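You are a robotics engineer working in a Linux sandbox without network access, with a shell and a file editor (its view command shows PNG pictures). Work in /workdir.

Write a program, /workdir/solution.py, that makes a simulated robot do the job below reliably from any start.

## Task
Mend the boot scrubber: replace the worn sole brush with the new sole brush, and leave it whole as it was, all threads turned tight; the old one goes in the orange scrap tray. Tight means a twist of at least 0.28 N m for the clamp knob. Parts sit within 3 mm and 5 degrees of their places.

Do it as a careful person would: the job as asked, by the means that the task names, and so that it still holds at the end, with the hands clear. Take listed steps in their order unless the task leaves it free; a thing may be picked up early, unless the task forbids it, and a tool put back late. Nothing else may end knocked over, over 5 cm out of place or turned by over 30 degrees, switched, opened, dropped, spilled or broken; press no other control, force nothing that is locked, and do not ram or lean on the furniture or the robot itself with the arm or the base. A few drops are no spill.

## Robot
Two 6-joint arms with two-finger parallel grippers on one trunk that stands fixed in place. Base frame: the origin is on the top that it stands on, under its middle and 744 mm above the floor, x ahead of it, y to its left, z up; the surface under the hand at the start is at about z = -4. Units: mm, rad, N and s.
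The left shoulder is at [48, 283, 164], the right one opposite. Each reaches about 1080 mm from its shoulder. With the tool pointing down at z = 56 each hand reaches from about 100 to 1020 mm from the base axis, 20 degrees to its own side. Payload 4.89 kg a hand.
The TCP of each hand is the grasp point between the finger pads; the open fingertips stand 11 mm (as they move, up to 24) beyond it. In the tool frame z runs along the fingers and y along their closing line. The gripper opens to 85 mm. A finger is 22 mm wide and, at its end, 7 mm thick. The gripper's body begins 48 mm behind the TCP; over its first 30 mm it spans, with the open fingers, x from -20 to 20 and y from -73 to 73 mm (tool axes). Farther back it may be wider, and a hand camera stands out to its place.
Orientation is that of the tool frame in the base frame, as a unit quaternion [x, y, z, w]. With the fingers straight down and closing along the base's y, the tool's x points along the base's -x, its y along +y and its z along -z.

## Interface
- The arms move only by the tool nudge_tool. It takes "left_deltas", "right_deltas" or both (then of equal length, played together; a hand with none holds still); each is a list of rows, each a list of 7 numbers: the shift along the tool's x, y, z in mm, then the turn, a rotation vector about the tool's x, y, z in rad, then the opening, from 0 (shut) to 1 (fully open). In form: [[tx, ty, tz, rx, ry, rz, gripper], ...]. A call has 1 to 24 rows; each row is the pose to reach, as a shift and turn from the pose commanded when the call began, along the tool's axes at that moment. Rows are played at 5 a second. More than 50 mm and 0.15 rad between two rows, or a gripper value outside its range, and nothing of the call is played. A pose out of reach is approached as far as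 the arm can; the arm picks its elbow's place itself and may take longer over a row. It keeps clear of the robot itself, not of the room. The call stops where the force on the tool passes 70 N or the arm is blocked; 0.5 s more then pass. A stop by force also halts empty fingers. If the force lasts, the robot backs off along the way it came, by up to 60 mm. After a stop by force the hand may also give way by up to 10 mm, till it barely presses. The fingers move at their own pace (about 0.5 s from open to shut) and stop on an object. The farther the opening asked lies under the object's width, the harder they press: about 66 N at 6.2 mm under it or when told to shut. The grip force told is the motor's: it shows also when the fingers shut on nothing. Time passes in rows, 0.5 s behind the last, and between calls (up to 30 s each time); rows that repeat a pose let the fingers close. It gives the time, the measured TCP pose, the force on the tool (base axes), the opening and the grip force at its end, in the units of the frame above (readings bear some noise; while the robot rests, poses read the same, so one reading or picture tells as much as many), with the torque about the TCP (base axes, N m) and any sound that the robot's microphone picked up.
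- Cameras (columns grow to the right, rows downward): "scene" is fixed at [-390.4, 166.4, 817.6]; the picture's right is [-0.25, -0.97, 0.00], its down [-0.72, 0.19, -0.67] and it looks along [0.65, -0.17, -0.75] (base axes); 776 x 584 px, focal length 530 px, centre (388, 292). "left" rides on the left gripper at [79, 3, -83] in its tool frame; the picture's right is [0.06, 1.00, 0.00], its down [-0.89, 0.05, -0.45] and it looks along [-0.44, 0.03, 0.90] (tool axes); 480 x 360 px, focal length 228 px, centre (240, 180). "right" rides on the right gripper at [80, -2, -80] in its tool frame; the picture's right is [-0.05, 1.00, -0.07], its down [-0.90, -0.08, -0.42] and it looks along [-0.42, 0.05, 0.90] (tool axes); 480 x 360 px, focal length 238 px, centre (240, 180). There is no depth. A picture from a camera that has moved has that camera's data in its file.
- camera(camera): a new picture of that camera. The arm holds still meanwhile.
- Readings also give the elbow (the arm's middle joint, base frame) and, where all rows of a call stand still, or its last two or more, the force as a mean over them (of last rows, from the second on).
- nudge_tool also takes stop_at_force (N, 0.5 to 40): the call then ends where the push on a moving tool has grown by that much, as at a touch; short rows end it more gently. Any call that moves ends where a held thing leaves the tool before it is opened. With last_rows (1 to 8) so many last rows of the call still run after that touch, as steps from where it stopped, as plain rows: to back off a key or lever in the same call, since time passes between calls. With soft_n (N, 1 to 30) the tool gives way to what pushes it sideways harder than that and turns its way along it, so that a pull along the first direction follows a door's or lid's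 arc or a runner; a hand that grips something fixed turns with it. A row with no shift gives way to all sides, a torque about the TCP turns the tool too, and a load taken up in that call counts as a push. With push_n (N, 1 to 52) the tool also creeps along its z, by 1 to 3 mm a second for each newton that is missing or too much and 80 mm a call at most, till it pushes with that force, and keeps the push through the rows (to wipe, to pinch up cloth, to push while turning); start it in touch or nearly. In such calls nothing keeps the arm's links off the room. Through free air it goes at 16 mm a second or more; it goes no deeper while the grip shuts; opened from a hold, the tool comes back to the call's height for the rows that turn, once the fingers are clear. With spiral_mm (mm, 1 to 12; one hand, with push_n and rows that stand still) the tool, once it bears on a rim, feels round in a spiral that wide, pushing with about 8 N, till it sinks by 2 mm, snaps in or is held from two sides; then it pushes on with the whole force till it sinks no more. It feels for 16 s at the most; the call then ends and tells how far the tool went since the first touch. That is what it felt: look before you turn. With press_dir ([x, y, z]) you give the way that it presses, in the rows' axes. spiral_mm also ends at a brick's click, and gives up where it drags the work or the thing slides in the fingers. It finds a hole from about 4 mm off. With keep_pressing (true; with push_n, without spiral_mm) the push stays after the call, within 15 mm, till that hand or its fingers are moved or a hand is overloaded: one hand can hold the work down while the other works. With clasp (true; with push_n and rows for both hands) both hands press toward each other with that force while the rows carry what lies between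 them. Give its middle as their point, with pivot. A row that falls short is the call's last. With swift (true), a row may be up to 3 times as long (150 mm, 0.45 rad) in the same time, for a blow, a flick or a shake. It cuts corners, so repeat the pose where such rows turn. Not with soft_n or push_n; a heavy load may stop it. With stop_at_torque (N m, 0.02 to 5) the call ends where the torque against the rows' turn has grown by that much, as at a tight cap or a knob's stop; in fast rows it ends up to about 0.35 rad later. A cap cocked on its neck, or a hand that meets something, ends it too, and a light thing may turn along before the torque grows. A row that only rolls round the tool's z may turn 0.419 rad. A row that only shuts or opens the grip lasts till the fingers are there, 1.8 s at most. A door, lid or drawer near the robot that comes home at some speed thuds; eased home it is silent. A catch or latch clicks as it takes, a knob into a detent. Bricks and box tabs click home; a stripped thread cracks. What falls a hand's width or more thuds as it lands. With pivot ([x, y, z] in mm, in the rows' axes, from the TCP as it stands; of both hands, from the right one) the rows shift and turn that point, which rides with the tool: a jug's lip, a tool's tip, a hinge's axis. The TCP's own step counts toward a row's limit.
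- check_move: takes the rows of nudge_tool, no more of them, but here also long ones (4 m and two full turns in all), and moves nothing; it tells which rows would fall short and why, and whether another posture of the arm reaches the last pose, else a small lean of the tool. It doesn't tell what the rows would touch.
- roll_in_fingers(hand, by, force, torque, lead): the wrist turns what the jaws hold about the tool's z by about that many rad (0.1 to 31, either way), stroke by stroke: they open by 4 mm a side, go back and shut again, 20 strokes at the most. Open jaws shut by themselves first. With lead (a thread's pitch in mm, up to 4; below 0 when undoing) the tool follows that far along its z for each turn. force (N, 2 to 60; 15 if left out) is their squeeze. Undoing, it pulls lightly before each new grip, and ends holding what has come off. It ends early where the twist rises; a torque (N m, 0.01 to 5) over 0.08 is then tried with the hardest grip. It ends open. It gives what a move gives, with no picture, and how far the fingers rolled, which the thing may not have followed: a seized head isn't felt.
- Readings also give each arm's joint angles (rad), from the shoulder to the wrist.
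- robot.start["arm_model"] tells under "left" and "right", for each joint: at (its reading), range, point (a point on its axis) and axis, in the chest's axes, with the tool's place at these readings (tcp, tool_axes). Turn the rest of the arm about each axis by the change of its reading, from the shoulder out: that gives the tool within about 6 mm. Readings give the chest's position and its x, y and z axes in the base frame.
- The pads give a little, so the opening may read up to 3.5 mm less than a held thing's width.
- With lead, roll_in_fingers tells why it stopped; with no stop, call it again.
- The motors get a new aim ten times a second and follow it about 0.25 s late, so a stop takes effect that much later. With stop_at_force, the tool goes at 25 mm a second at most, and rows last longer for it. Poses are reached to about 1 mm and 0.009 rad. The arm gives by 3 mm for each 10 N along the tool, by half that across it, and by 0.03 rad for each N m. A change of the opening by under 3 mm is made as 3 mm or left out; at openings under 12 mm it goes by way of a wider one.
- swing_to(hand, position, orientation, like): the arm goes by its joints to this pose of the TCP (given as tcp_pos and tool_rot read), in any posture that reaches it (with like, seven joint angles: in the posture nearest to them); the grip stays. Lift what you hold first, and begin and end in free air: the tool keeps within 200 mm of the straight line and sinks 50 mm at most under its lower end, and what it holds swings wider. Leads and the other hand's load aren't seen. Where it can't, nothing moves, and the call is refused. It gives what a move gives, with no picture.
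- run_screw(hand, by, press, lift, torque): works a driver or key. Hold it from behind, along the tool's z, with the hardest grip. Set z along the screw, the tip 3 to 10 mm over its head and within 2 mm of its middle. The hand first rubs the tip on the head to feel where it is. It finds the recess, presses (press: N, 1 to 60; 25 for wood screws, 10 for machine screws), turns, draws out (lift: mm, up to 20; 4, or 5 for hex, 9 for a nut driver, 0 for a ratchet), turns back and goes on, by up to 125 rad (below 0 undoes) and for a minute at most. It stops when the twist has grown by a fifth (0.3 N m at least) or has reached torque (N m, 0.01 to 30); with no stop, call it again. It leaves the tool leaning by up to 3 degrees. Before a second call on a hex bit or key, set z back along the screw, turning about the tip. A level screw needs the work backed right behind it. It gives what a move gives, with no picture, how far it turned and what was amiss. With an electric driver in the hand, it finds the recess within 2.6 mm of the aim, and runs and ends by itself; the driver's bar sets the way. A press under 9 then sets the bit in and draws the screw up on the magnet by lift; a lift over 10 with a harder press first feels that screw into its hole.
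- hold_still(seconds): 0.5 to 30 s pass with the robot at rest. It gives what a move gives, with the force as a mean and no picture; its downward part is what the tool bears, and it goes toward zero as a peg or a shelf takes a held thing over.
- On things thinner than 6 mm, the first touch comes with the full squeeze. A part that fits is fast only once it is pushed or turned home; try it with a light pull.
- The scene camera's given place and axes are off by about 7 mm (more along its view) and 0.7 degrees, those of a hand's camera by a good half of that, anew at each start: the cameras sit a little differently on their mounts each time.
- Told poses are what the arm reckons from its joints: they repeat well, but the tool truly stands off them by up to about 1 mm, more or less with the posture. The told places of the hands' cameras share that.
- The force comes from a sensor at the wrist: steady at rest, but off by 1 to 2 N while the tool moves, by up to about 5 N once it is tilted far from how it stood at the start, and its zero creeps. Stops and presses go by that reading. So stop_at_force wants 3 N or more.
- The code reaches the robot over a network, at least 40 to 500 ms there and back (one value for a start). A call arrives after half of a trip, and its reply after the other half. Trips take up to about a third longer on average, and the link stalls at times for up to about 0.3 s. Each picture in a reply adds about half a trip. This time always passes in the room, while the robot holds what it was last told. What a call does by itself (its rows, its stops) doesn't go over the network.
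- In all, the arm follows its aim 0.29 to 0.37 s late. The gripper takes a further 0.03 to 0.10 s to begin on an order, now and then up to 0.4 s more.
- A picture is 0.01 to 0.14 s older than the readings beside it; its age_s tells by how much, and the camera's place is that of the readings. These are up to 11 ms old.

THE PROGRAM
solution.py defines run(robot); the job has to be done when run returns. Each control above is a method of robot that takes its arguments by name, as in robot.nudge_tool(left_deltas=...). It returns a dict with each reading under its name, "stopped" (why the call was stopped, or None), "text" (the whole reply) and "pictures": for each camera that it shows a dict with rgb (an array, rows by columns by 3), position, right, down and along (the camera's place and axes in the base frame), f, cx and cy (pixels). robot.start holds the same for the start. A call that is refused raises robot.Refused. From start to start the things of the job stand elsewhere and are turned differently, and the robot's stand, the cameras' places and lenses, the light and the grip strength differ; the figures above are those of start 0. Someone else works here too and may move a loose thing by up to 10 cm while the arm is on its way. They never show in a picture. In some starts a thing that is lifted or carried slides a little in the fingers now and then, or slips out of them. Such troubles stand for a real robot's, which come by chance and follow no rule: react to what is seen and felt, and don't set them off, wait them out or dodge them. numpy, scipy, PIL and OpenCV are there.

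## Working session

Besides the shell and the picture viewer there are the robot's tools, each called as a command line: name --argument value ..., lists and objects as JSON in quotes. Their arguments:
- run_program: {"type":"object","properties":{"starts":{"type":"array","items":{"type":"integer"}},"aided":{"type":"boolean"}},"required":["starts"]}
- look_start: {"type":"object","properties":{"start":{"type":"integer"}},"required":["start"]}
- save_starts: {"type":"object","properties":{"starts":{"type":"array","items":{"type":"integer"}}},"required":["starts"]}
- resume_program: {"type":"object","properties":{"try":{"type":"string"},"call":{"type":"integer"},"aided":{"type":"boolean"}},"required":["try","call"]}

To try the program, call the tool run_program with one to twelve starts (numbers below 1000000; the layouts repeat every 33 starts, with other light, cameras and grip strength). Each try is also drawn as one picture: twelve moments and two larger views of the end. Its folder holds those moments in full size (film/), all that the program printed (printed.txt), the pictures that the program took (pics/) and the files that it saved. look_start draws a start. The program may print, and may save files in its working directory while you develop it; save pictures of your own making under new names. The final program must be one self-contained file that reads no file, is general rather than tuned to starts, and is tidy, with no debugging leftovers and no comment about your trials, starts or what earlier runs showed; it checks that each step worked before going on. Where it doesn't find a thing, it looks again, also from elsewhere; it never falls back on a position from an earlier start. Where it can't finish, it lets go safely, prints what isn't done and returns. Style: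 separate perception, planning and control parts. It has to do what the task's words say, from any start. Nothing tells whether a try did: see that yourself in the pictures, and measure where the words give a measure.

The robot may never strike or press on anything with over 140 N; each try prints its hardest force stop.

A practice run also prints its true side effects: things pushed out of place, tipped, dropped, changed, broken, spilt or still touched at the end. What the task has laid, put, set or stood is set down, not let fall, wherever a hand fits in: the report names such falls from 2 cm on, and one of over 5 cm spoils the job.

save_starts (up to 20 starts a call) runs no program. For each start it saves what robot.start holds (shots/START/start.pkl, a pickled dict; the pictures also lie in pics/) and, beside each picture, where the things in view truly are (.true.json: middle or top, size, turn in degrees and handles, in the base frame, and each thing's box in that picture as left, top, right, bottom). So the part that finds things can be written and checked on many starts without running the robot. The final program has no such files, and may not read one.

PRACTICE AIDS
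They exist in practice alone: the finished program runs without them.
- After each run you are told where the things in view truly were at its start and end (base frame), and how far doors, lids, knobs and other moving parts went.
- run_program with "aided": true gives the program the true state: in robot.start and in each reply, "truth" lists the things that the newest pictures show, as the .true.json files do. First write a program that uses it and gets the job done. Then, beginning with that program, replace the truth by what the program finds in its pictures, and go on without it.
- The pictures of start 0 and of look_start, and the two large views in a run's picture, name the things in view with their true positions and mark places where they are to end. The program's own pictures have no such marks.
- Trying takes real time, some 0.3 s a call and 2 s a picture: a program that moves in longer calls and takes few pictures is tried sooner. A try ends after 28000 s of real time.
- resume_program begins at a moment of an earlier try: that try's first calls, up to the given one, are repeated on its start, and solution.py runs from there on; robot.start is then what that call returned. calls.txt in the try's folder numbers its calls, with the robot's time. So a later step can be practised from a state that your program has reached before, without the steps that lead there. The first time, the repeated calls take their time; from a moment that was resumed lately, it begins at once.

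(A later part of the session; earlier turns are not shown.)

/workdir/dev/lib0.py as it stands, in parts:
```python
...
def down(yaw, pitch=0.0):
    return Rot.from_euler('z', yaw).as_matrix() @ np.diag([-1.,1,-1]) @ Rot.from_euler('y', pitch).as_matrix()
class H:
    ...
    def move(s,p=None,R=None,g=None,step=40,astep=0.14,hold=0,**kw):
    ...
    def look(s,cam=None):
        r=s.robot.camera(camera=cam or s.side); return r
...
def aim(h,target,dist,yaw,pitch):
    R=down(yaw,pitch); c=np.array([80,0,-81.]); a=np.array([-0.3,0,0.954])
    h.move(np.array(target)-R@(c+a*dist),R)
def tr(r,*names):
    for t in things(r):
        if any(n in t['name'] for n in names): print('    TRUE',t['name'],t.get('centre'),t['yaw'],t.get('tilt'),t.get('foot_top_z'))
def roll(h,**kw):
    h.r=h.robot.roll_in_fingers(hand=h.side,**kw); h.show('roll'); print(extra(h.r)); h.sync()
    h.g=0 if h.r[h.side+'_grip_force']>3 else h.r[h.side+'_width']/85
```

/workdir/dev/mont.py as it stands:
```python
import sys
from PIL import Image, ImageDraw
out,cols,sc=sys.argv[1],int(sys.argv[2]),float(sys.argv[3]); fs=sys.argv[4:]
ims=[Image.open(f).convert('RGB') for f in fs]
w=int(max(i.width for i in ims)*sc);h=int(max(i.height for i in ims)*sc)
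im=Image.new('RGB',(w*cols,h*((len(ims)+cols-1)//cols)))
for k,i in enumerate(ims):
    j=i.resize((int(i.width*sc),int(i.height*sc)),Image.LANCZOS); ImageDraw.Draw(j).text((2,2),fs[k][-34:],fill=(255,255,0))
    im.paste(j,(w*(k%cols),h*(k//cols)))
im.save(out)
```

```bash
cd /workdir; d=$(ls -d runs/* | tail -1); cat $d/printed.txt | cut -c1-200 | head -46;  python3 dev/mont.py view/a.png 2 1.7 $(ls $d/pics/*right.png | tail -8)
```

```text
 right t 214.0 pos [252.7, -168.2, 119.8] err [-0.8  0.8 -0.2] [-0.002  0.002 -0.   ] F [0.3, 0.0, -0.1] T [-0.01, 0.04, 0.0] w 85.1 0.1 
 right t 216.0 pos [252.8, -168.4, 120.1] err [-0.7  0.6  0.1] [0. 0. 0.] F [-1.3, -1.7, 5.1] T [0.16, 0.45, 0.07] w 40.0 83.9 
    TRUE side brush [307.0, 26.0, 69.0] -105.0 0 [27.0, 111.0]
    TRUE side brush [258.0, -150.0, 69.0] 74.0 0 [27.0, 111.0]
 right t 217.6 pos [252.3, -169.0, 150.1] err [-1.2  0.   0.1] [-0.002  0.002 -0.   ] F [0.6, 0.0, -5.2] T [-0.04, 0.05, -0.02] w 40.0 83.5 
 right t 219.4 pos [252.7, -168.7, 249.8] err [-0.8  0.3 -0.2] [-0.002  0.002 -0.   ] F [0.0, 0.0, -5.2] T [-0.05, 0.01, -0.03] w 40.0 83.4 
    TRUE scrubber base [282.0, -62.0, 63.0] -105.0 0 [-4.0, 130.0]
    TRUE side brush [307.0, 26.0, 69.0] -105.0 0 [27.0, 111.0]
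    TRUE side brush [258.0, -151.0, 199.0] 74.0 0 [157.0, 241.0]
 right t 222.6 pos [428.9, -490.3, 249.3] err [-1.1 -0.3 -0.7] [-0.002  0.002 -0.   ] F [-0.2, 0.0, -5.2] T [-0.06, -0.01, -0.01] w 40.0 83.5 
 right t 224.2 pos [428.8, -490.3, 100.4] err [-1.2 -0.3  0.4] [-0.002  0.002 -0.   ] F [0.0, -0.3, -4.2] T [-0.01, 0.0, 0.0] w 40.0 83.7 
 right t 225.8 pos [429.4, -490.5, 88.9] err [-0.6 -0.5 38.9] [0. 0. 0.] F [-0.6, 0.3, -1.8] T [-0.05, -0.13, 0.01] w 40.0 83.0 stopped in row 1 (right hand): the force on the tool changed
[]
 right t 227.6 pos [428.7, -489.9, 89.5] err [-0.7  0.6  0.6] [0. 0. 0.] F [-0.4, -0.3, 0.2] T [0.04, -0.05, 0.0] w 84.7 0.0 
 right t 228.8 pos [429.3, -489.8, 149.7] err [-0.7  0.2 -0.3] [-0.    -0.002  0.   ] F [0.2, -0.2, -0.4] T [0.04, 0.02, -0.03] w 84.7 0.1 
    TRUE side brush [307.0, 26.0, 69.0] -105.0 0 [27.0, 111.0]
    TRUE side brush [434.0, -472.0, 38.0] 74.0 0 [-4.0, 80.0]
 right t 230.1 pos [489.5, -504.7, 149.8] err [-0.5  0.3 -0.2] [-0.002  0.002 -0.   ] F [-0.8, -0.4, -0.1] T [0.05, -0.11, -0.01] w 84.7 0.1 
 right t 231.9 pos [399.8, -469.8, 229.9] err [-0.2  0.2 -0.1] [-0.001 -0.004  0.   ] F [0.3, -0.1, -0.7] T [0.04, 0.05, 0.0] w 84.7 0.0 
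 right t 234.3 pos [320.4, -179.6, 180.4] err [0.4 0.4 0.4] [-0.004  0.001 -0.   ] F [0.0, -0.6, -0.2] T [0.1, 0.0, 0.0] w 84.7 0.1 
 right t 235.9 pos [220.5, -179.0, 180.6] err [0.5 1.  0.6] [-0.001 -0.004  0.   ] F [0.1, -0.2, -0.3] T [0.06, 0.02, -0.01] w 84.7 0.1 
 right t 238.4 pos [400.0, -400.0, 300.2] err [ 0.  -0.   0.2] [ 0.002 -0.     0.   ] F [-0.1, -0.5, -0.4] T [0.07, 0.0, -0.02] w 84.7 0.0 
 left t 241.2 pos [310.5, 44.4, 250.6] err [-0.5  0.4  0.6] [ 0.003  0.004 -0.001] F [0.6, 0.0, 0.1] T [0.02, 0.1, 0.01] w 59.2 0.1 
 left t 242.6 pos [310.2, 44.3, 143.2] err [-0.8  0.3  0.2] [ 0.001  0.006 -0.003] F [-0.1, 0.0, 0.2] T [0.02, 0.0, 0.02] w 59.2 0.1 
roll left t 313.1 pos [310.5, 44.4, 146.7] err [-0.5  0.4  3.7] [-0.006 -0.007  2.267] F [0.2, 0.1, -0.2] T [0.01, 0.05, 0.01] w 60.3 0.0 
['fingers rolled: -14.835', 'strokes: 6']
    TRUE clamp knob [310.0, 44.0, 128.0] -160.0 0 [115.0, 140.0]
    TRUE clamp knob [331.0, -440.0, 9.0] -73.0 0 [-4.0, 22.0]
roll left t 377.2 pos [310.7, 44.6, 149.8] err [0.2 0.2 3.1] [-0.003  0.025  0.004] F [0.0, 0.2, -0.1] T [-0.03, -0.01, 0.01] w 60.3 0.0 
['fingers rolled: -12.566', 'strokes: 5']
    TRUE clamp knob [310.0, 44.0, 130.0] -159.0 0 [118.0, 143.0]
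    TRUE clamp knob [331.0, -440.0, 9.0] -73.0 0 [-4.0, 22.0]
 left t 378.3 pos [310.7, 44.7, 189.3] err [ 0.   0.1 -0.5] [0. 0. 0.] F [0.2, 0.3, -0.2] T [-0.05, 0.05, 0.01] w 60.3 0.0 
 left t 382.5 pos [329.4, 329.6, 189.4] err [-0.6 -0.4 -0.6] [-0.006 -0.001  0.001] F [0.1, -0.4, -0.1] T [0.04, 0.02, -0.01] w 60.3 0.0 
 left t 384.1 pos [329.8, 329.8, 40.5] err [-0.2 -0.2  0.5] [-0.004  0.001  0.001] F [0.1, -0.3, 0.2] T [0.05, 0.02, 0.03] w 60.3 0.1 
 left t 386.2 pos [329.8, 329.7, 15.3] err [-0.2 -0.3  5.3] [-0.002  0.     0.003] F [0.0, -0.7, 1.8] T [0.03, 0.06, 0.05] w 60.3 0.1 stopped in row 1 (left hand): the force on the tool changed 
[]
 left t 388.0 pos [329.8, 329.8, 15.3] err [0.  0.1 0. ] [-0.002  0.    -0.   ] F [0.1, 0.3, 0.1] T [-0.04, 0.05, 0.04] w 68.5 0.0 
 left t 389.8 pos [330.3, 330.0, 189.2] err [ 0.3  0.  -0.8] [-0.    -0.002  0.   ] F [0.3, 0.2, -0.1] T [-0.01, 0.05, 0.02] w 68.5 0.1 
 left t 392.2 pos [309.9, 44.0, 188.9] err [-1.1  0.  -1.1] [ 0.002 -0.     0.   ] F [0.2, -0.1, -0.2] T [0.01, 0.08, 0.02] w 68.5 0.0 
 left t 393.4 pos [309.7, 43.9, 119.7] err [-1.3 -0.1 -0.3] [-0.002  0.    -0.   ] F [0.0, -0.2, 0.6] T [0.04, 0.02, 0.04] w 68.5 0.1 
 left t 395.4 pos [309.9, 44.4, 119.9] err [-1.1  0.4 -0.1] [0. 0. 0.] F [0.2, -0.2, 0.3] T [0.07, 0.03, 0.05] w 40.0 84.2 
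 left t 398.0 pos [308.4, 47.1, 206.6] err [ -2.6   3.1 -43.4] [ 0.166 -0.028 -0.009] F [1.0, 0.6, -51.4] T [2.27, -0.2, 0.14] w 42.2 84.8 stopped in row 7 (left hand): the held thing left the tool; 
['stopped in row 7 (left hand): the held thing left the tool; the commanded pose is now the measured one']
 left t 399.8 pos [300.2, 222.6, 237.1] err [  0.2   2.6 -12.9] [ 0.031 -0.014 -0.001] F [0.4, 0.4, -58.4] T [3.0, -0.71, 0.02] w 43.3 85.2 
[]
```

View /workdir/view/a.png

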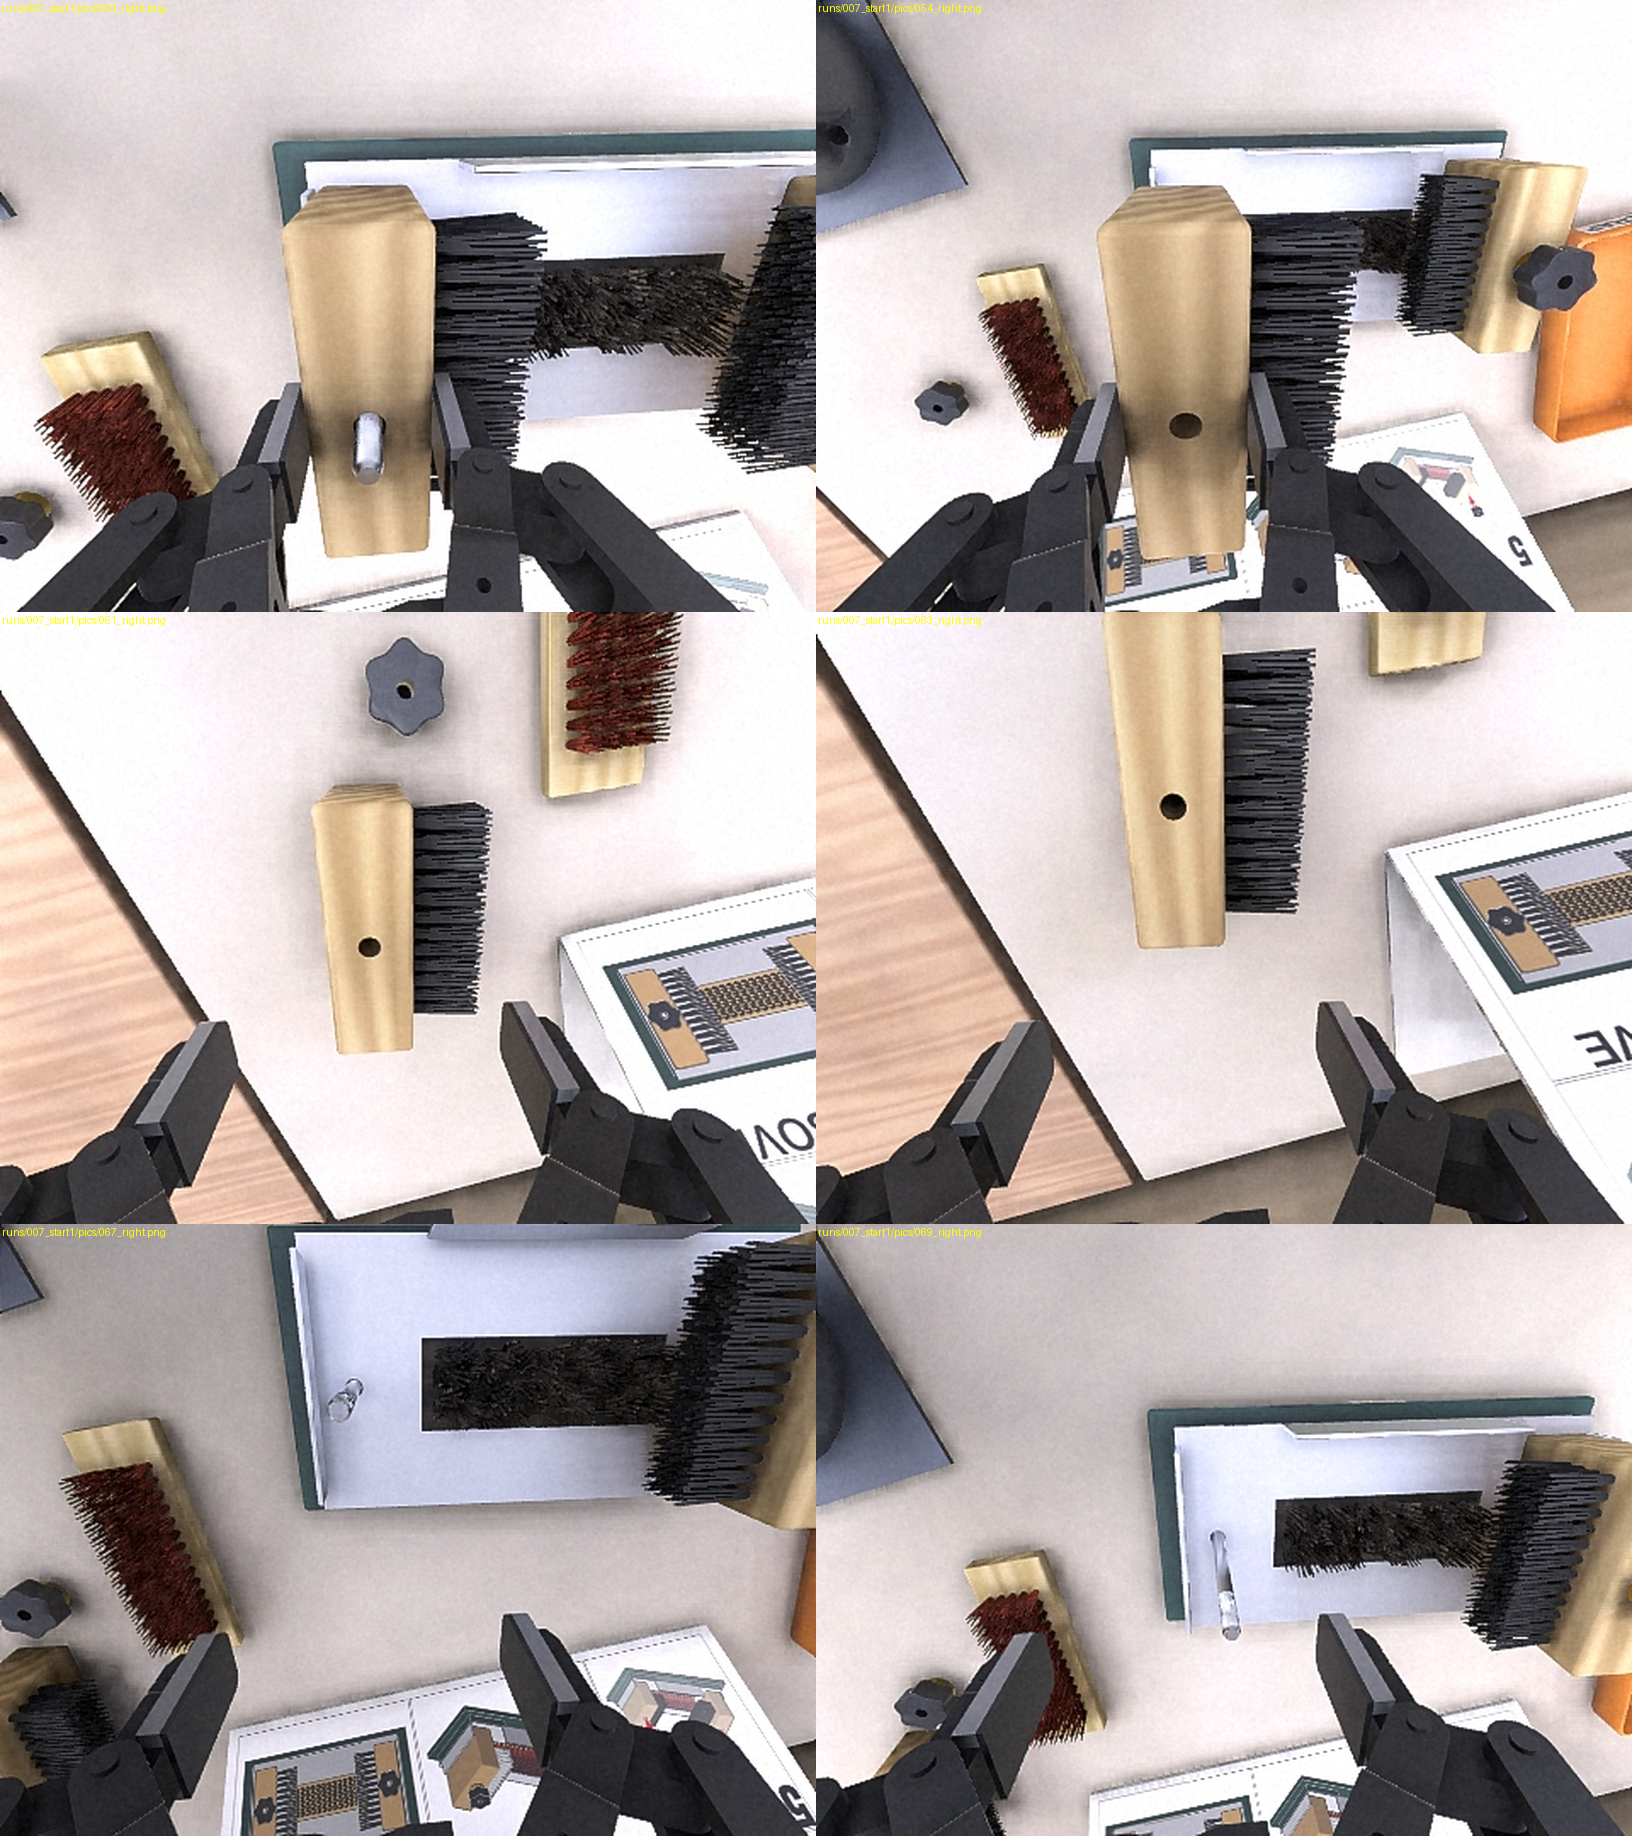

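```bash
cd /workdir
grep -n roll runs/007_start1/calls.txt | tail -2
cat > dev/e3.py <<'E'
def run(robot):
    L=H(robot,'left'); R=H(robot,'right')
    y=np.radians(-15)
    L.move(L.p-[0,0,5])
    while L.g: roll(L,by=-31,force=30,lead=-1.25); tr(L.look(),'knob')
    L.move(L.p+[0,0,40]); L.move([330,330,190],down(y)); L.move([330,330,50]); L.move([330,330,10],stop_at_force=4); L.move(g=0.8,hold=2); L.move([330,330,190])
    L.move([311,44,190]); L.move([311,44,120]); L.move(g=0,hold=3);  L.move([311,44,250],step=20); 
    L.move([300,240,250]); L.move([300,240,100]); L.move([300,240,50],stop_at_force=6); L.move(g=1,hold=2); L.move([300,240,250]); tr(L.look(),'side','base','frame')
    L.move([400,400,400]); L.look('scene')
    c=np.array([283,-62,30.])
    aim(R,c,240,y,0.3); R.look()
    aim(R,c,260,y,-0.3); R.look()
    aim(R,c,270,y+1.57,0); R.look()
    aim(R,c,260,y+2.6,-0.1); R.look()
    aim(R,c,270,y,0);
    u=np.array([np.cos(y),np.sin(y),0]); b=np.array([282,-63,0])-u*72
    R.move(b+[0,0,120],down(y),g=0.3); R.look()
    R.move(b+[0,0,57],stop_at_force=5); R.move(g=0,hold=3); R.look()
    R.move(b+[0,0,70],step=5); tr(R.look(),'frame')
    R.move(b+[0,0,120],step=10,stop_at_force=10); tr(R.look(),'frame')
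    R.move(b+[0,0,190],step=10,stop_at_force=10); tr(R.look(),'frame')
    R.look('scene')
E
cat dev/lib0.py dev/e3.py > solution.py
```

```text
60:60 313.1 s roll_in_fingers
62:62 377.2 s roll_in_fingers
```

resume_program --try "007_start1" --call 63 --aided true

```text
start 1: the program crashed; ended at 422 s after 15 calls; force stops 0; side effects: bs side0 is still touched; picture: runs/008_start1/film.png
truly, at the start (base frame, mm): scrubber base middle [283.0, -62.0, 63.0], turned -105.0 degrees; new sole brush middle [320.0, -336.0, 17.0], turned -8.0 degrees; scraper frame middle [283.0, -62.0, 42.0], turned -105.0 degrees; side brush middle [306.0, 27.0, 69.0], turned -105.0 degrees; side brush middle [260.0, -150.0, 69.0], turned 75.0 degrees; clamp knob middle [311.0, 45.0, 125.0], turned 71.0 degrees; clamp knob middle [255.0, -169.0, 125.0], turned 100.0 degrees; worn sole brush middle [283.0, -62.0, 30.0], turned -105.0 degrees; orange scrap tray top [468.0, 198.0, 0.0], turned -92.0 degrees; scrubber leaflet middle [617.0, -165.0, 135.0], turned -94.0 degrees; scrap tray middle [468.0, 198.0, 13.0], turned -92.0 degrees
truly, at the end (base frame, mm): scrubber base middle [282.0, -62.0, 63.0], turned -105.0 degrees; new sole brush middle [320.0, -336.0, 17.0], turned -8.0 degrees; scraper frame middle [282.0, -62.0, 42.0], turned -105.0 degrees; side brush middle [303.0, 221.0, 61.0], turned -105.0 degrees; side brush middle [434.0, -472.0, 38.0], turned 74.0 degrees; clamp knob middle [330.0, 330.0, 9.0], turned -110.0 degrees; clamp knob middle [331.0, -440.0, 9.0], turned -73.0 degrees; worn sole brush middle [282.0, -62.0, 30.0], turned -105.0 degrees; orange scrap tray top [475.0, 197.0, 0.0], turned -92.0 degrees; scrap tray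 middle [475.0, 197.0, 13.0], turned -92.0 degrees; scrubber leaflet middle [617.0, -165.0, 135.0], turned -94.0 degrees
 TRUE clamp knob [331.0, -440.0, 9.0] -73.0 0 [-4.0, 22.0]
 left t 398.8 pos [310.4, 45.0, 191.0] err [ 0.   0.  -0.3] [0. 0. 0.] F [0.1, 0.2, -0.2] T [-0.05, 0.05, 0.01] w 40.7 84.5 
 left t 403.1 pos [330.5, 330.1, 189.7] err [ 0.5  0.1 -0.3] [-0.002  0.    -0.001] F [0.1, -0.2, -0.4] T [0.03, 0.05, 0.02] w 40.7 84.9 
 left t 404.7 pos [329.5, 329.6, 50.5] err [-0.5 -0.4  0.5] [-0.004 -0.001 -0.001] F [-0.2, 0.0, -0.3] T [0.0, -0.02, 0.03] w 40.7 84.8 
 left t 406.8 pos [330.9, 329.6, 23.7] err [ 0.9 -0.4 13.7] [-0.004 -0.001 -0.001] F [0.4, 0.1, 1.0] T [-0.02, 0.02, 0.03] w 40.7 84.6 stopped in row 1 (left hand): the force on the tool changed 
[]
 left t 408.4 pos [330.7, 329.6, 23.6] err [-0.2  0.  -0.1] [0. 0. 0.] F [-0.1, 0.2, -0.1] T [-0.03, -0.01, 0.03] w 68.1 0.0 
 left t 410.2 pos [329.7, 329.5, 190.2] err [-0.3 -0.5  0.2] [0. 0. 0.] F [-0.2, -0.3, -0.2] T [0.06, 0.0, 0.01] w 68.1 0.2 
 left t 412.6 pos [310.1, 43.6, 188.2] err [-0.9 -0.4 -1.8] [0.004 0.001 0.   ] F [0.2, 0.2, -0.4] T [-0.03, 0.07, 0.04] w 68.1 0.1 
 left t 414.0 pos [310.6, 43.4, 118.6] err [-0.4 -0.6 -1.4] [ 0.     0.002 -0.   ] F [0.1, -0.3, 0.2] T [0.05, 0.05, 0.04] w 68.1 0.0 
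 left t 416.0 pos [310.6, 43.6, 118.7] err [-0.4 -0.4 -1.3] [0. 0. 0.] F [-0.2, 0.9, 4.1] T [0.21, 0.68, -0.08] w 40.0 84.5 
 left t 418.2 pos [310.8, 43.9, 248.5] err [-0.2 -0.1 -1.5] [ 0.002  0.002 -0.   ] F [0.1, 0.0, -5.0] T [0.05, 0.04, 0.01] w 40.0 84.0 
 left t 420.0 pos [299.0, 239.1, 249.8] err [-1.  -0.9 -0.2] [ 0.002  0.002 -0.   ] F [-0.1, 0.2, -5.4] T [0.03, -0.03, 0.04] w 40.0 84.0 
 left t 421.6 pos [300.7, 240.1, 109.9] err [0.7 0.1 9.9] [ 0.013 -0.042  0.004] F [-5.2, 0.7, 22.6] T [0.47, -1.19, 0.16] w 40.0 85.0 
[]
Traceback (most recent call last):
  File "solution.py", line 57, in run
    L.move([300,240,250]); L.move([300,240,100]); L.move([300,240,50],stop_at_force=6); L.move(g=1,hold=2); L.move([300,240,250]); tr(L.look(),'side','base','frame')
                           ~~~~~~^^^^^^^^^^^^^^^
  File "solution.py", line 29, in move
    if np.linalg.norm(np.array(s.r[s.side+'_tcp_pos'])-s.p)>8: print(extra(s.r)); raise RuntimeError('short')
                                                                                  ^^^^^^^^^^^^^^^^^^^^^^^^^^^
RuntimeError: short
```

```bash
cd /workdir; d=$(ls -d runs/* | tail -1); cat $d/printed.txt | cut -c1-200 | head -6;  python3 dev/mont.py view/a.png 2 1.7 $(ls $d/pics/*right.png | tail -9 | sed 7d)
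```

```text
 left t 378.3 pos [310.9, 44.6, 144.3] err [ 0.1 -0.2 -0.4] [0. 0. 0.] F [-0.1, 0.3, 0.2] T [-0.03, -0.01, 0.03] w 60.3 0.0 
roll left t 397.4 pos [310.4, 45.0, 151.3] err [-0.4  0.2  6.6] [ 0.001 -0.003  0.003] F [0.1, -0.4, -0.7] T [0.06, 0.02, 0.0] w 40.7 85.1 it has come off its thread and is still held
['fingers rolled: -3.142', 'strokes: 2', 'stopped: it has come off its thread and is still held']
    TRUE clamp knob [310.0, 45.0, 137.0] 21.0 2 [123.0, 150.0]
    TRUE clamp knob [331.0, -440.0, 9.0] -73.0 0 [-4.0, 22.0]
 left t 398.8 pos [310.4, 45.0, 191.0] err [ 0.   0.  -0.3] [0. 0. 0.] F [0.1, 0.2, -0.2] T [-0.05, 0.05, 0.01] w 40.7 84.5 ls: cannot access 'runs/008_start1/pics/*right.png': No such file or directory
Traceback (most recent call last):
  File "/workdir/dev/mont.py", line 5, in <module>
    w=int(max(i.width for i in ims)*sc);h=int(max(i.height for i in ims)*sc)
          ~~~^^^^^^^^^^^^^^^^^^^^^^
ValueError: max() iterable argument is empty
```

View /workdir/view/a.png

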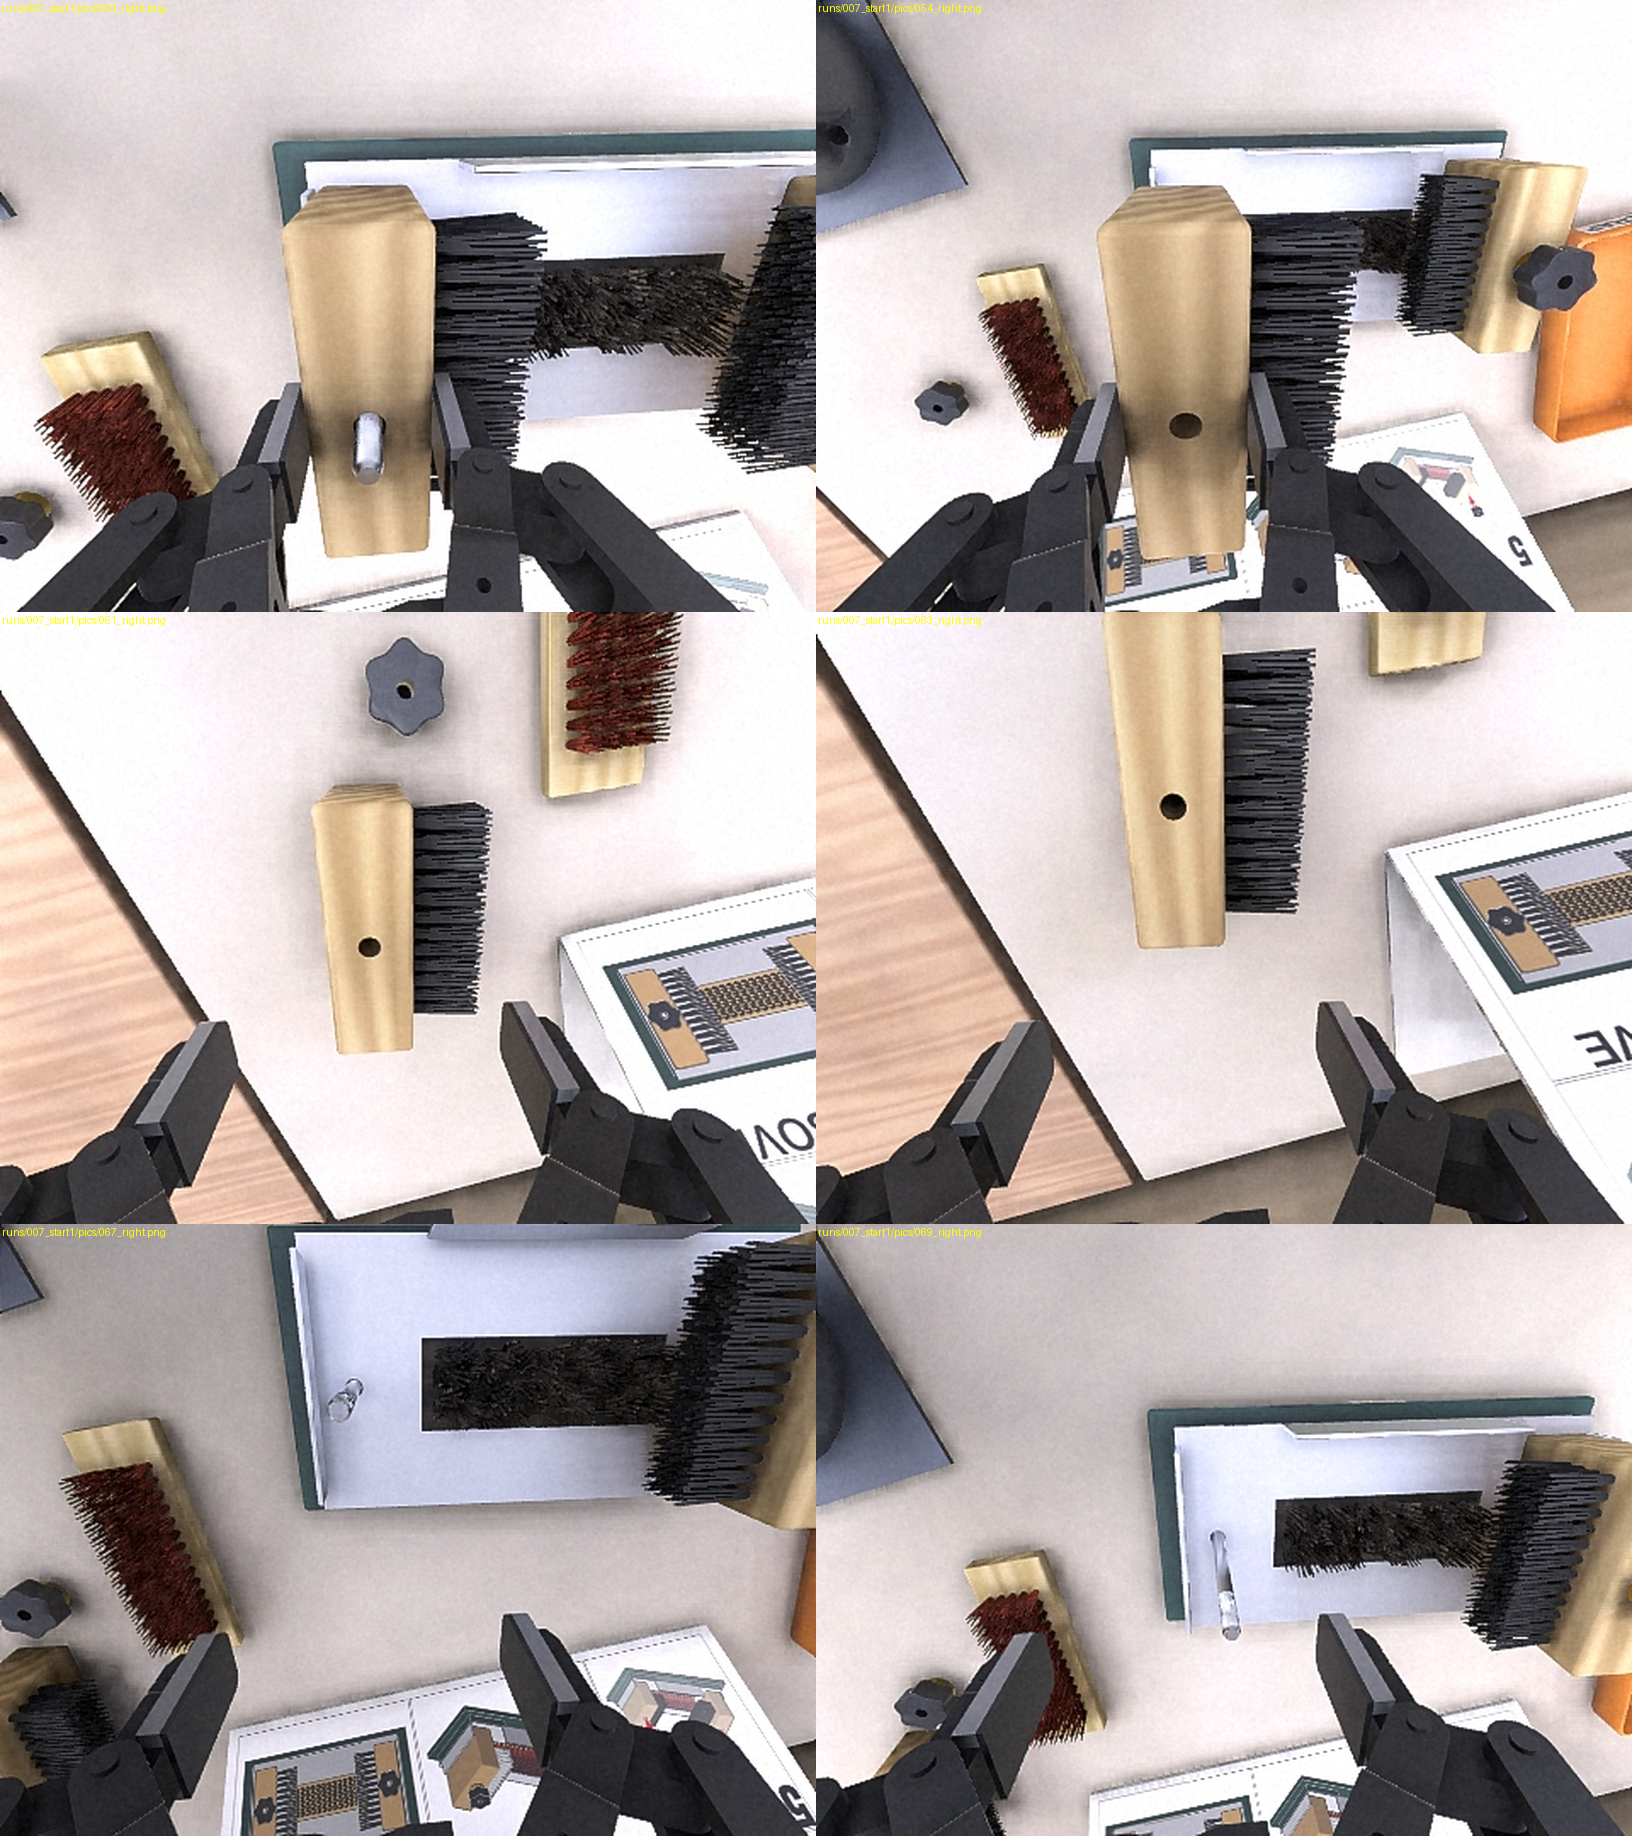

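```bash
cd /workdir; tail -2 runs/008_start1/calls.txt; python3 - <<'E'
s=open('dev/e3.py').read().split('\n')
s=s[:3]+[s[7].replace('300,240','260,220')]+s[8:]
open('dev/e3.py','w').write('\n'.join(s))
E
cat dev/lib0.py dev/e3.py > solution.py; rm view/a.png
```

```text
77 420.0 s nudge_tool
78 421.6 s nudge_tool
```

resume_program --try "008_start1" --call 77 --aided true

```text
start 1: the program crashed; ended at 454 s after 23 calls; force stops 0; side effects: bs frame is still touched; picture: runs/009_start1/film.png
truly, at the start (base frame, mm): scrubber base middle [283.0, -62.0, 63.0], turned -105.0 degrees; new sole brush middle [320.0, -336.0, 17.0], turned -8.0 degrees; scraper frame middle [283.0, -62.0, 42.0], turned -105.0 degrees; side brush middle [306.0, 27.0, 69.0], turned -105.0 degrees; side brush middle [260.0, -150.0, 69.0], turned 75.0 degrees; clamp knob middle [311.0, 45.0, 125.0], turned 71.0 degrees; clamp knob middle [255.0, -169.0, 125.0], turned 100.0 degrees; worn sole brush middle [283.0, -62.0, 30.0], turned -105.0 degrees; orange scrap tray top [468.0, 198.0, 0.0], turned -92.0 degrees; scrubber leaflet middle [617.0, -165.0, 135.0], turned -94.0 degrees; scrap tray middle [468.0, 198.0, 13.0], turned -92.0 degrees
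truly, at the end (base frame, mm): scrubber base middle [282.0, -62.0, 63.0], turned -105.0 degrees; new sole brush middle [320.0, -336.0, 17.0], turned -8.0 degrees; scraper frame middle [283.0, -62.0, 42.0], turned -105.0 degrees; side brush middle [256.0, 203.0, 38.0], turned -105.0 degrees; side brush middle [434.0, -472.0, 38.0], turned 74.0 degrees; clamp knob middle [330.0, 330.0, 9.0], turned -110.0 degrees; clamp knob middle [331.0, -440.0, 9.0], turned -73.0 degrees; worn sole brush middle [282.0, -62.0, 30.0], turned -105.0 degrees; orange scrap tray top [468.0, 198.0, 0.0], turned -92.0 degrees; scrap tray middle [468.0, 198.0, 13.0], turned -92.0 degrees; scrubber leaflet middle [617.0, -165.0, 135.0], turned -94.0 degrees
0.04, 0.02] w 85.1 0.0 
 left t 428.0 pos [259.7, 219.3, 249.7] err [-0.3 -0.7 -0.3] [-0.    -0.002 -0.002] F [-0.1, 0.0, -0.2] T [0.0, 0.01, 0.01] w 85.1 0.1 
    TRUE scrubber base [282.0, -62.0, 63.0] -105.0 0 [-4.0, 130.0]
    TRUE scraper frame [282.0, -62.0, 42.0] -105.0 0 [24.0, 60.0]
    TRUE side brush [256.0, 203.0, 38.0] -105.0 0 [-4.0, 80.0]
    TRUE side brush [434.0, -472.0, 38.0] 74.0 0 [-4.0, 80.0]
 left t 430.4 pos [400.6, 398.1, 400.6] err [ 0.6 -1.9  0.6] [-0.002  0.    -0.002] F [0.6, -0.6, -0.4] T [0.07, 0.09, -0.01] w 85.1 0.0 
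 right t 433.1 pos [331.7, -75.8, 168.8] err [-0.9 -0.5 -0.2] [-0.005  0.002 -0.001] F [0.0, 0.0, -0.2] T [0.03, -0.01, 0.0] w 84.7 0.0 
 right t 435.1 pos [236.6, -50.2, 190.6] err [-0.6 -0.5  0.4] [-0.001 -0.006 -0.002] F [0.3, 0.2, 0.2] T [-0.03, 0.03, -0.04] w 84.7 0.0 
 right t 438.5 pos [282.2, -63.2, 206.3] err [-0.5 -0.2 -0.3] [ 0.001 -0.004  0.002] F [-0.3, 0.1, -0.4] T [-0.01, -0.03, -0.02] w 84.7 0.1 
 right t 441.0 pos [292.9, -72.8, 196.2] err [-0.3 -0.2 -0.2] [ 0.001 -0.005  0.003] F [-0.3, 0.2, 0.1] T [-0.04, -0.05, 0.01] w 84.7 0.0 
 right t 445.8 pos [281.7, -62.7, 206.1] err [-0.3 -1.  -0.5] [0.002 0.002 0.001] F [-0.1, -0.1, 0.2] T [0.01, -0.01, 0.0] w 84.7 0.0 
 right t 447.2 pos [211.9, -45.2, 119.2] err [-0.6 -0.8 -0.8] [ 0.    -0.     0.001] F [0.0, -0.1, 0.1] T [0.03, 0.01, 0.01] w 25.2 0.0 
 right t 449.9 pos [212.5, -44.8, 83.7] err [ 0.  -0.4 26.7] [-0.    -0.002  0.001] F [-0.4, -0.1, 1.2] T [0.01, -0.06, 0.02] w 25.2 0.1 stopped in row 2 (right hand): the force on the tool changed
[]
 right t 451.9 pos [212.4, -44.7, 84.1] err [-0.1  0.1  0.4] [0. 0. 0.] F [0.0, -0.2, 0.0] T [0.01, -0.01, 0.0] w 0.0 67.3 
 right t 453.5 pos [212.8, -44.3, 83.5] err [ 0.3  0.1 13.5] [ 0.004 -0.003  0.   ] F [-5.2, -6.2, 38.2] T [-0.14, 0.09, 0.0] w 0.0 74.3 
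[]
Traceback (most recent call last):
  File "solution.py", line 64, in run
    R.move(b+[0,0,70],step=5); tr(R.look(),'frame')
    ~~~~~~^^^^^^^^^^^^^^^^^^^
  File "solution.py", line 29, in move
    if np.linalg.norm(np.array(s.r[s.side+'_tcp_pos'])-s.p)>8: print(extra(s.r)); raise RuntimeError('short')
                                                                                  ^^^^^^^^^^^^^^^^^^^^^^^^^^^
RuntimeError: short
```

```bash
cd /workdir; d=$(ls -d runs/* | tail -1);  python3 dev/mont.py view/a.png 2 1.7 $(ls $d/pics/*right.png | tail -9 | sed 7d)
```

```text
(no output)
```

View /workdir/view/a.png

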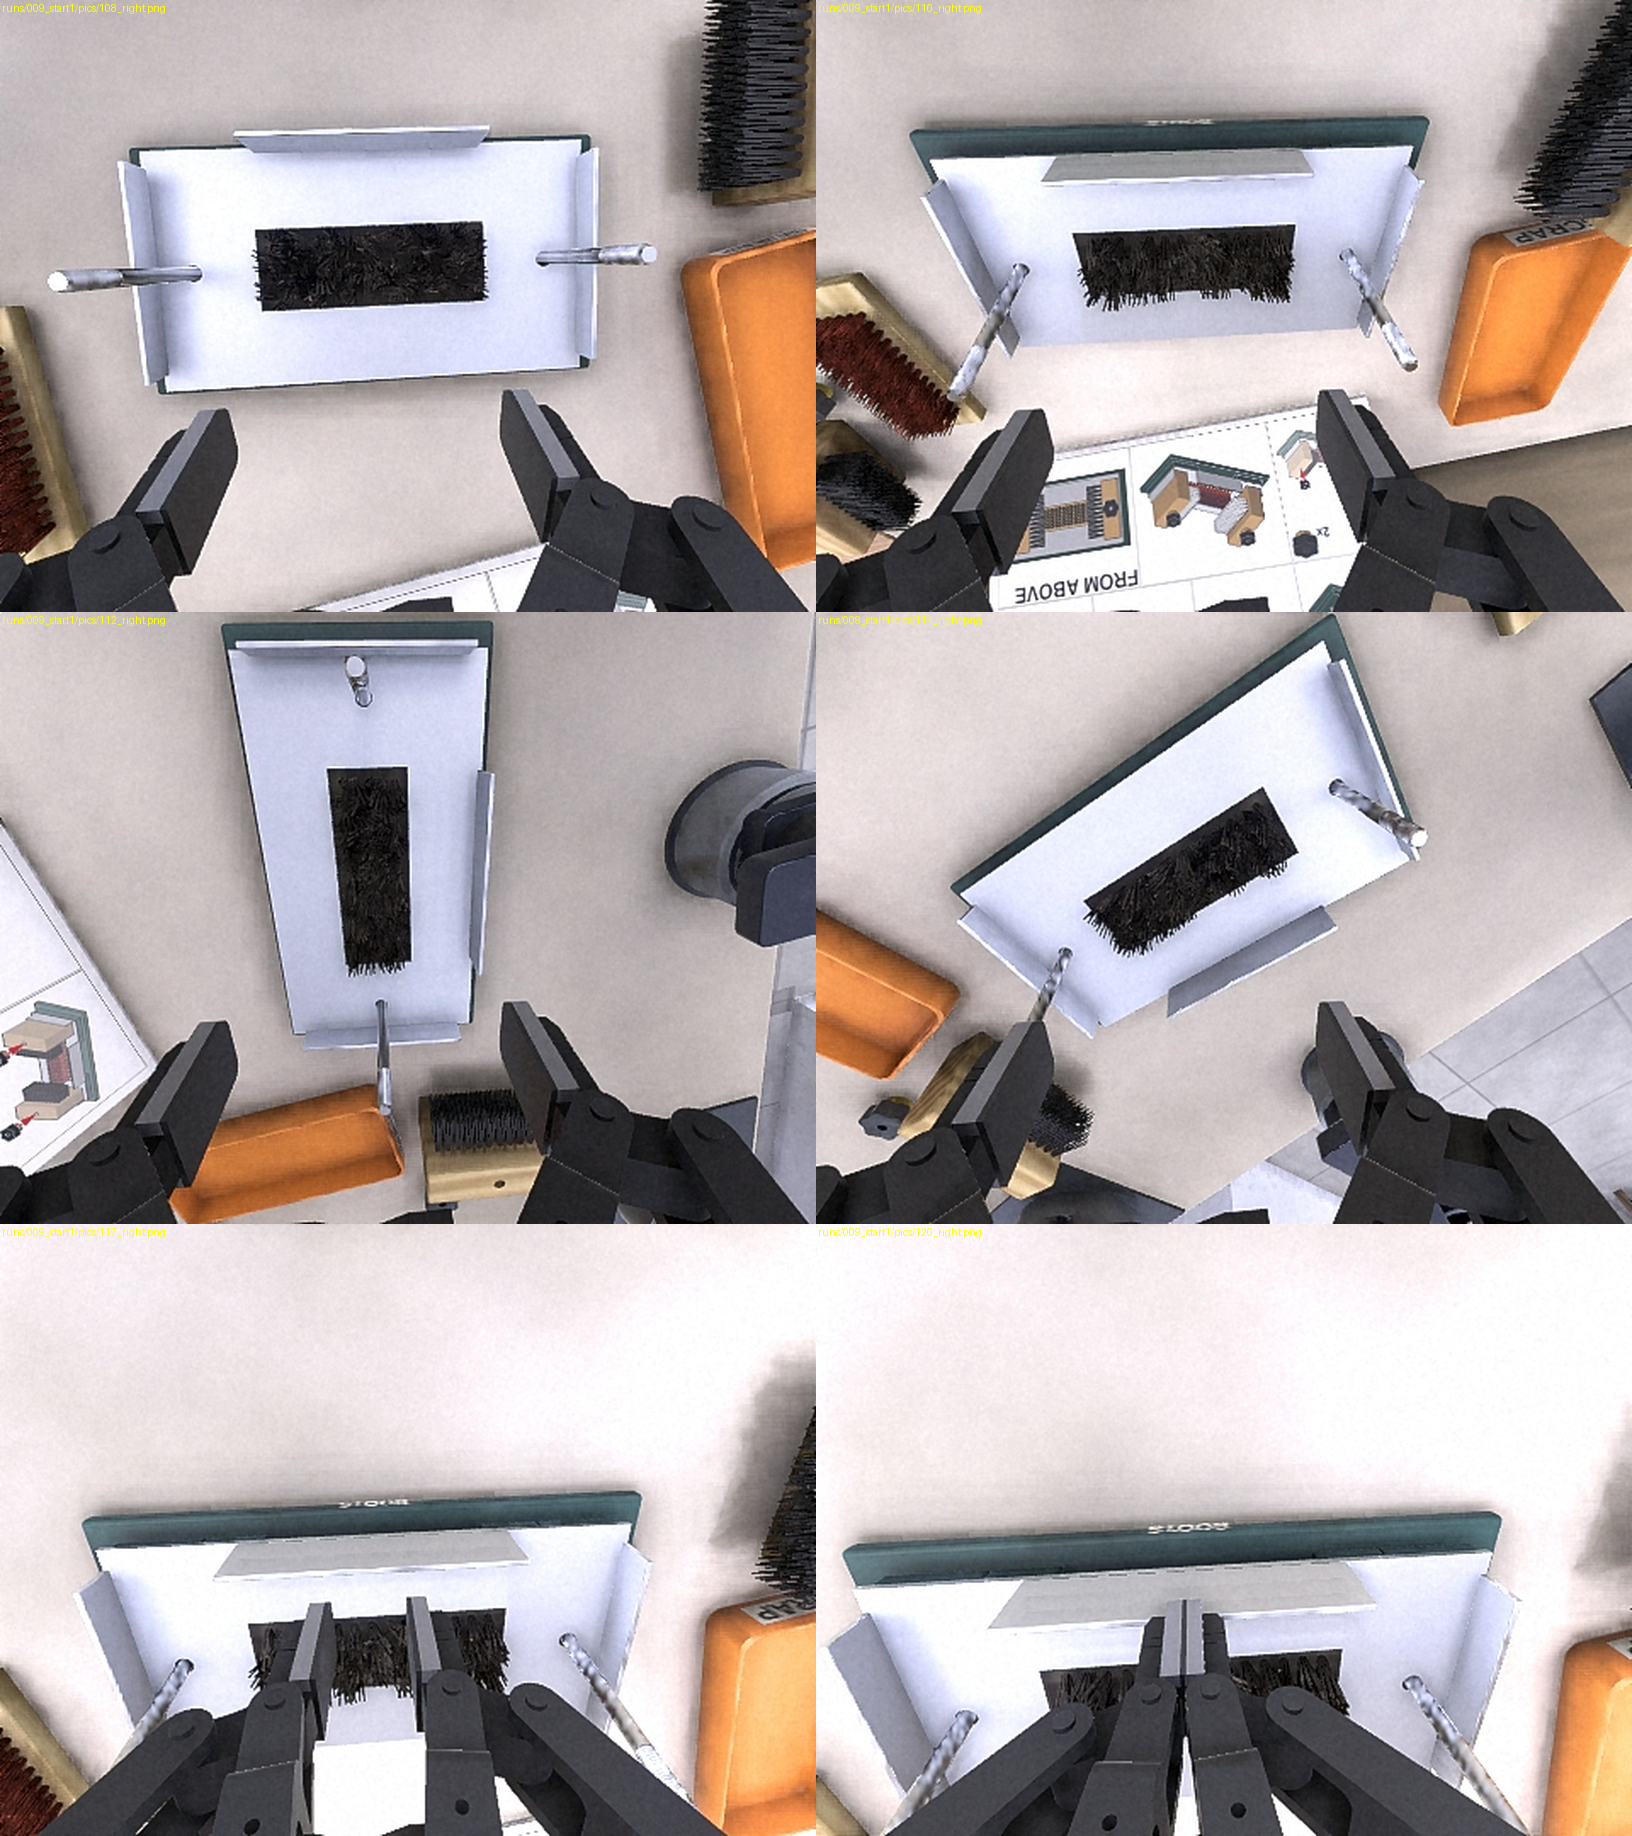

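```bash
cd /workdir; tail -7 runs/009_start1/calls.txt
cat > dev/e3.py <<'E'
def run(robot):
    L=H(robot,'left'); R=H(robot,'right')
    y=np.radians(-15); c=np.array([282,-62,20.])
    u=np.array([np.cos(y),np.sin(y),0]); b=np.array([282,-62.5,0])-u*72
    R.move(b+[0,0,200],down(y+np.pi/2),g=0.3)
    R.move(b+[0,0,100]); 
    R.move(b+[0,0,57],stop_at_force=5); R.move(g=0,hold=3); R.look()
    R.move(b+[0,0,70],step=5); tr(R.r,'frame')
    R.move(b+[0,0,120],step=10,stop_at_force=10); tr(R.r,'frame')
    R.move(b+[0,0,175],step=10,stop_at_force=10); tr(R.look(),'frame')
    R.move([300,60,190],down(y+np.pi/2))
    R.move([110,30,190])
    R.move([100,40,190],down(y+np.pi/2+0.2))
    aim(L,c,300,y+2.5,0); L.look()
E
cat dev/lib0.py dev/e3.py > solution.py; rm view/a.png
```

```text
94 445.8 s nudge_tool
95 447.2 s nudge_tool
96 447.3 s camera
97 449.9 s nudge_tool
98 451.9 s nudge_tool
99 452.0 s camera
100 453.5 s nudge_tool
```

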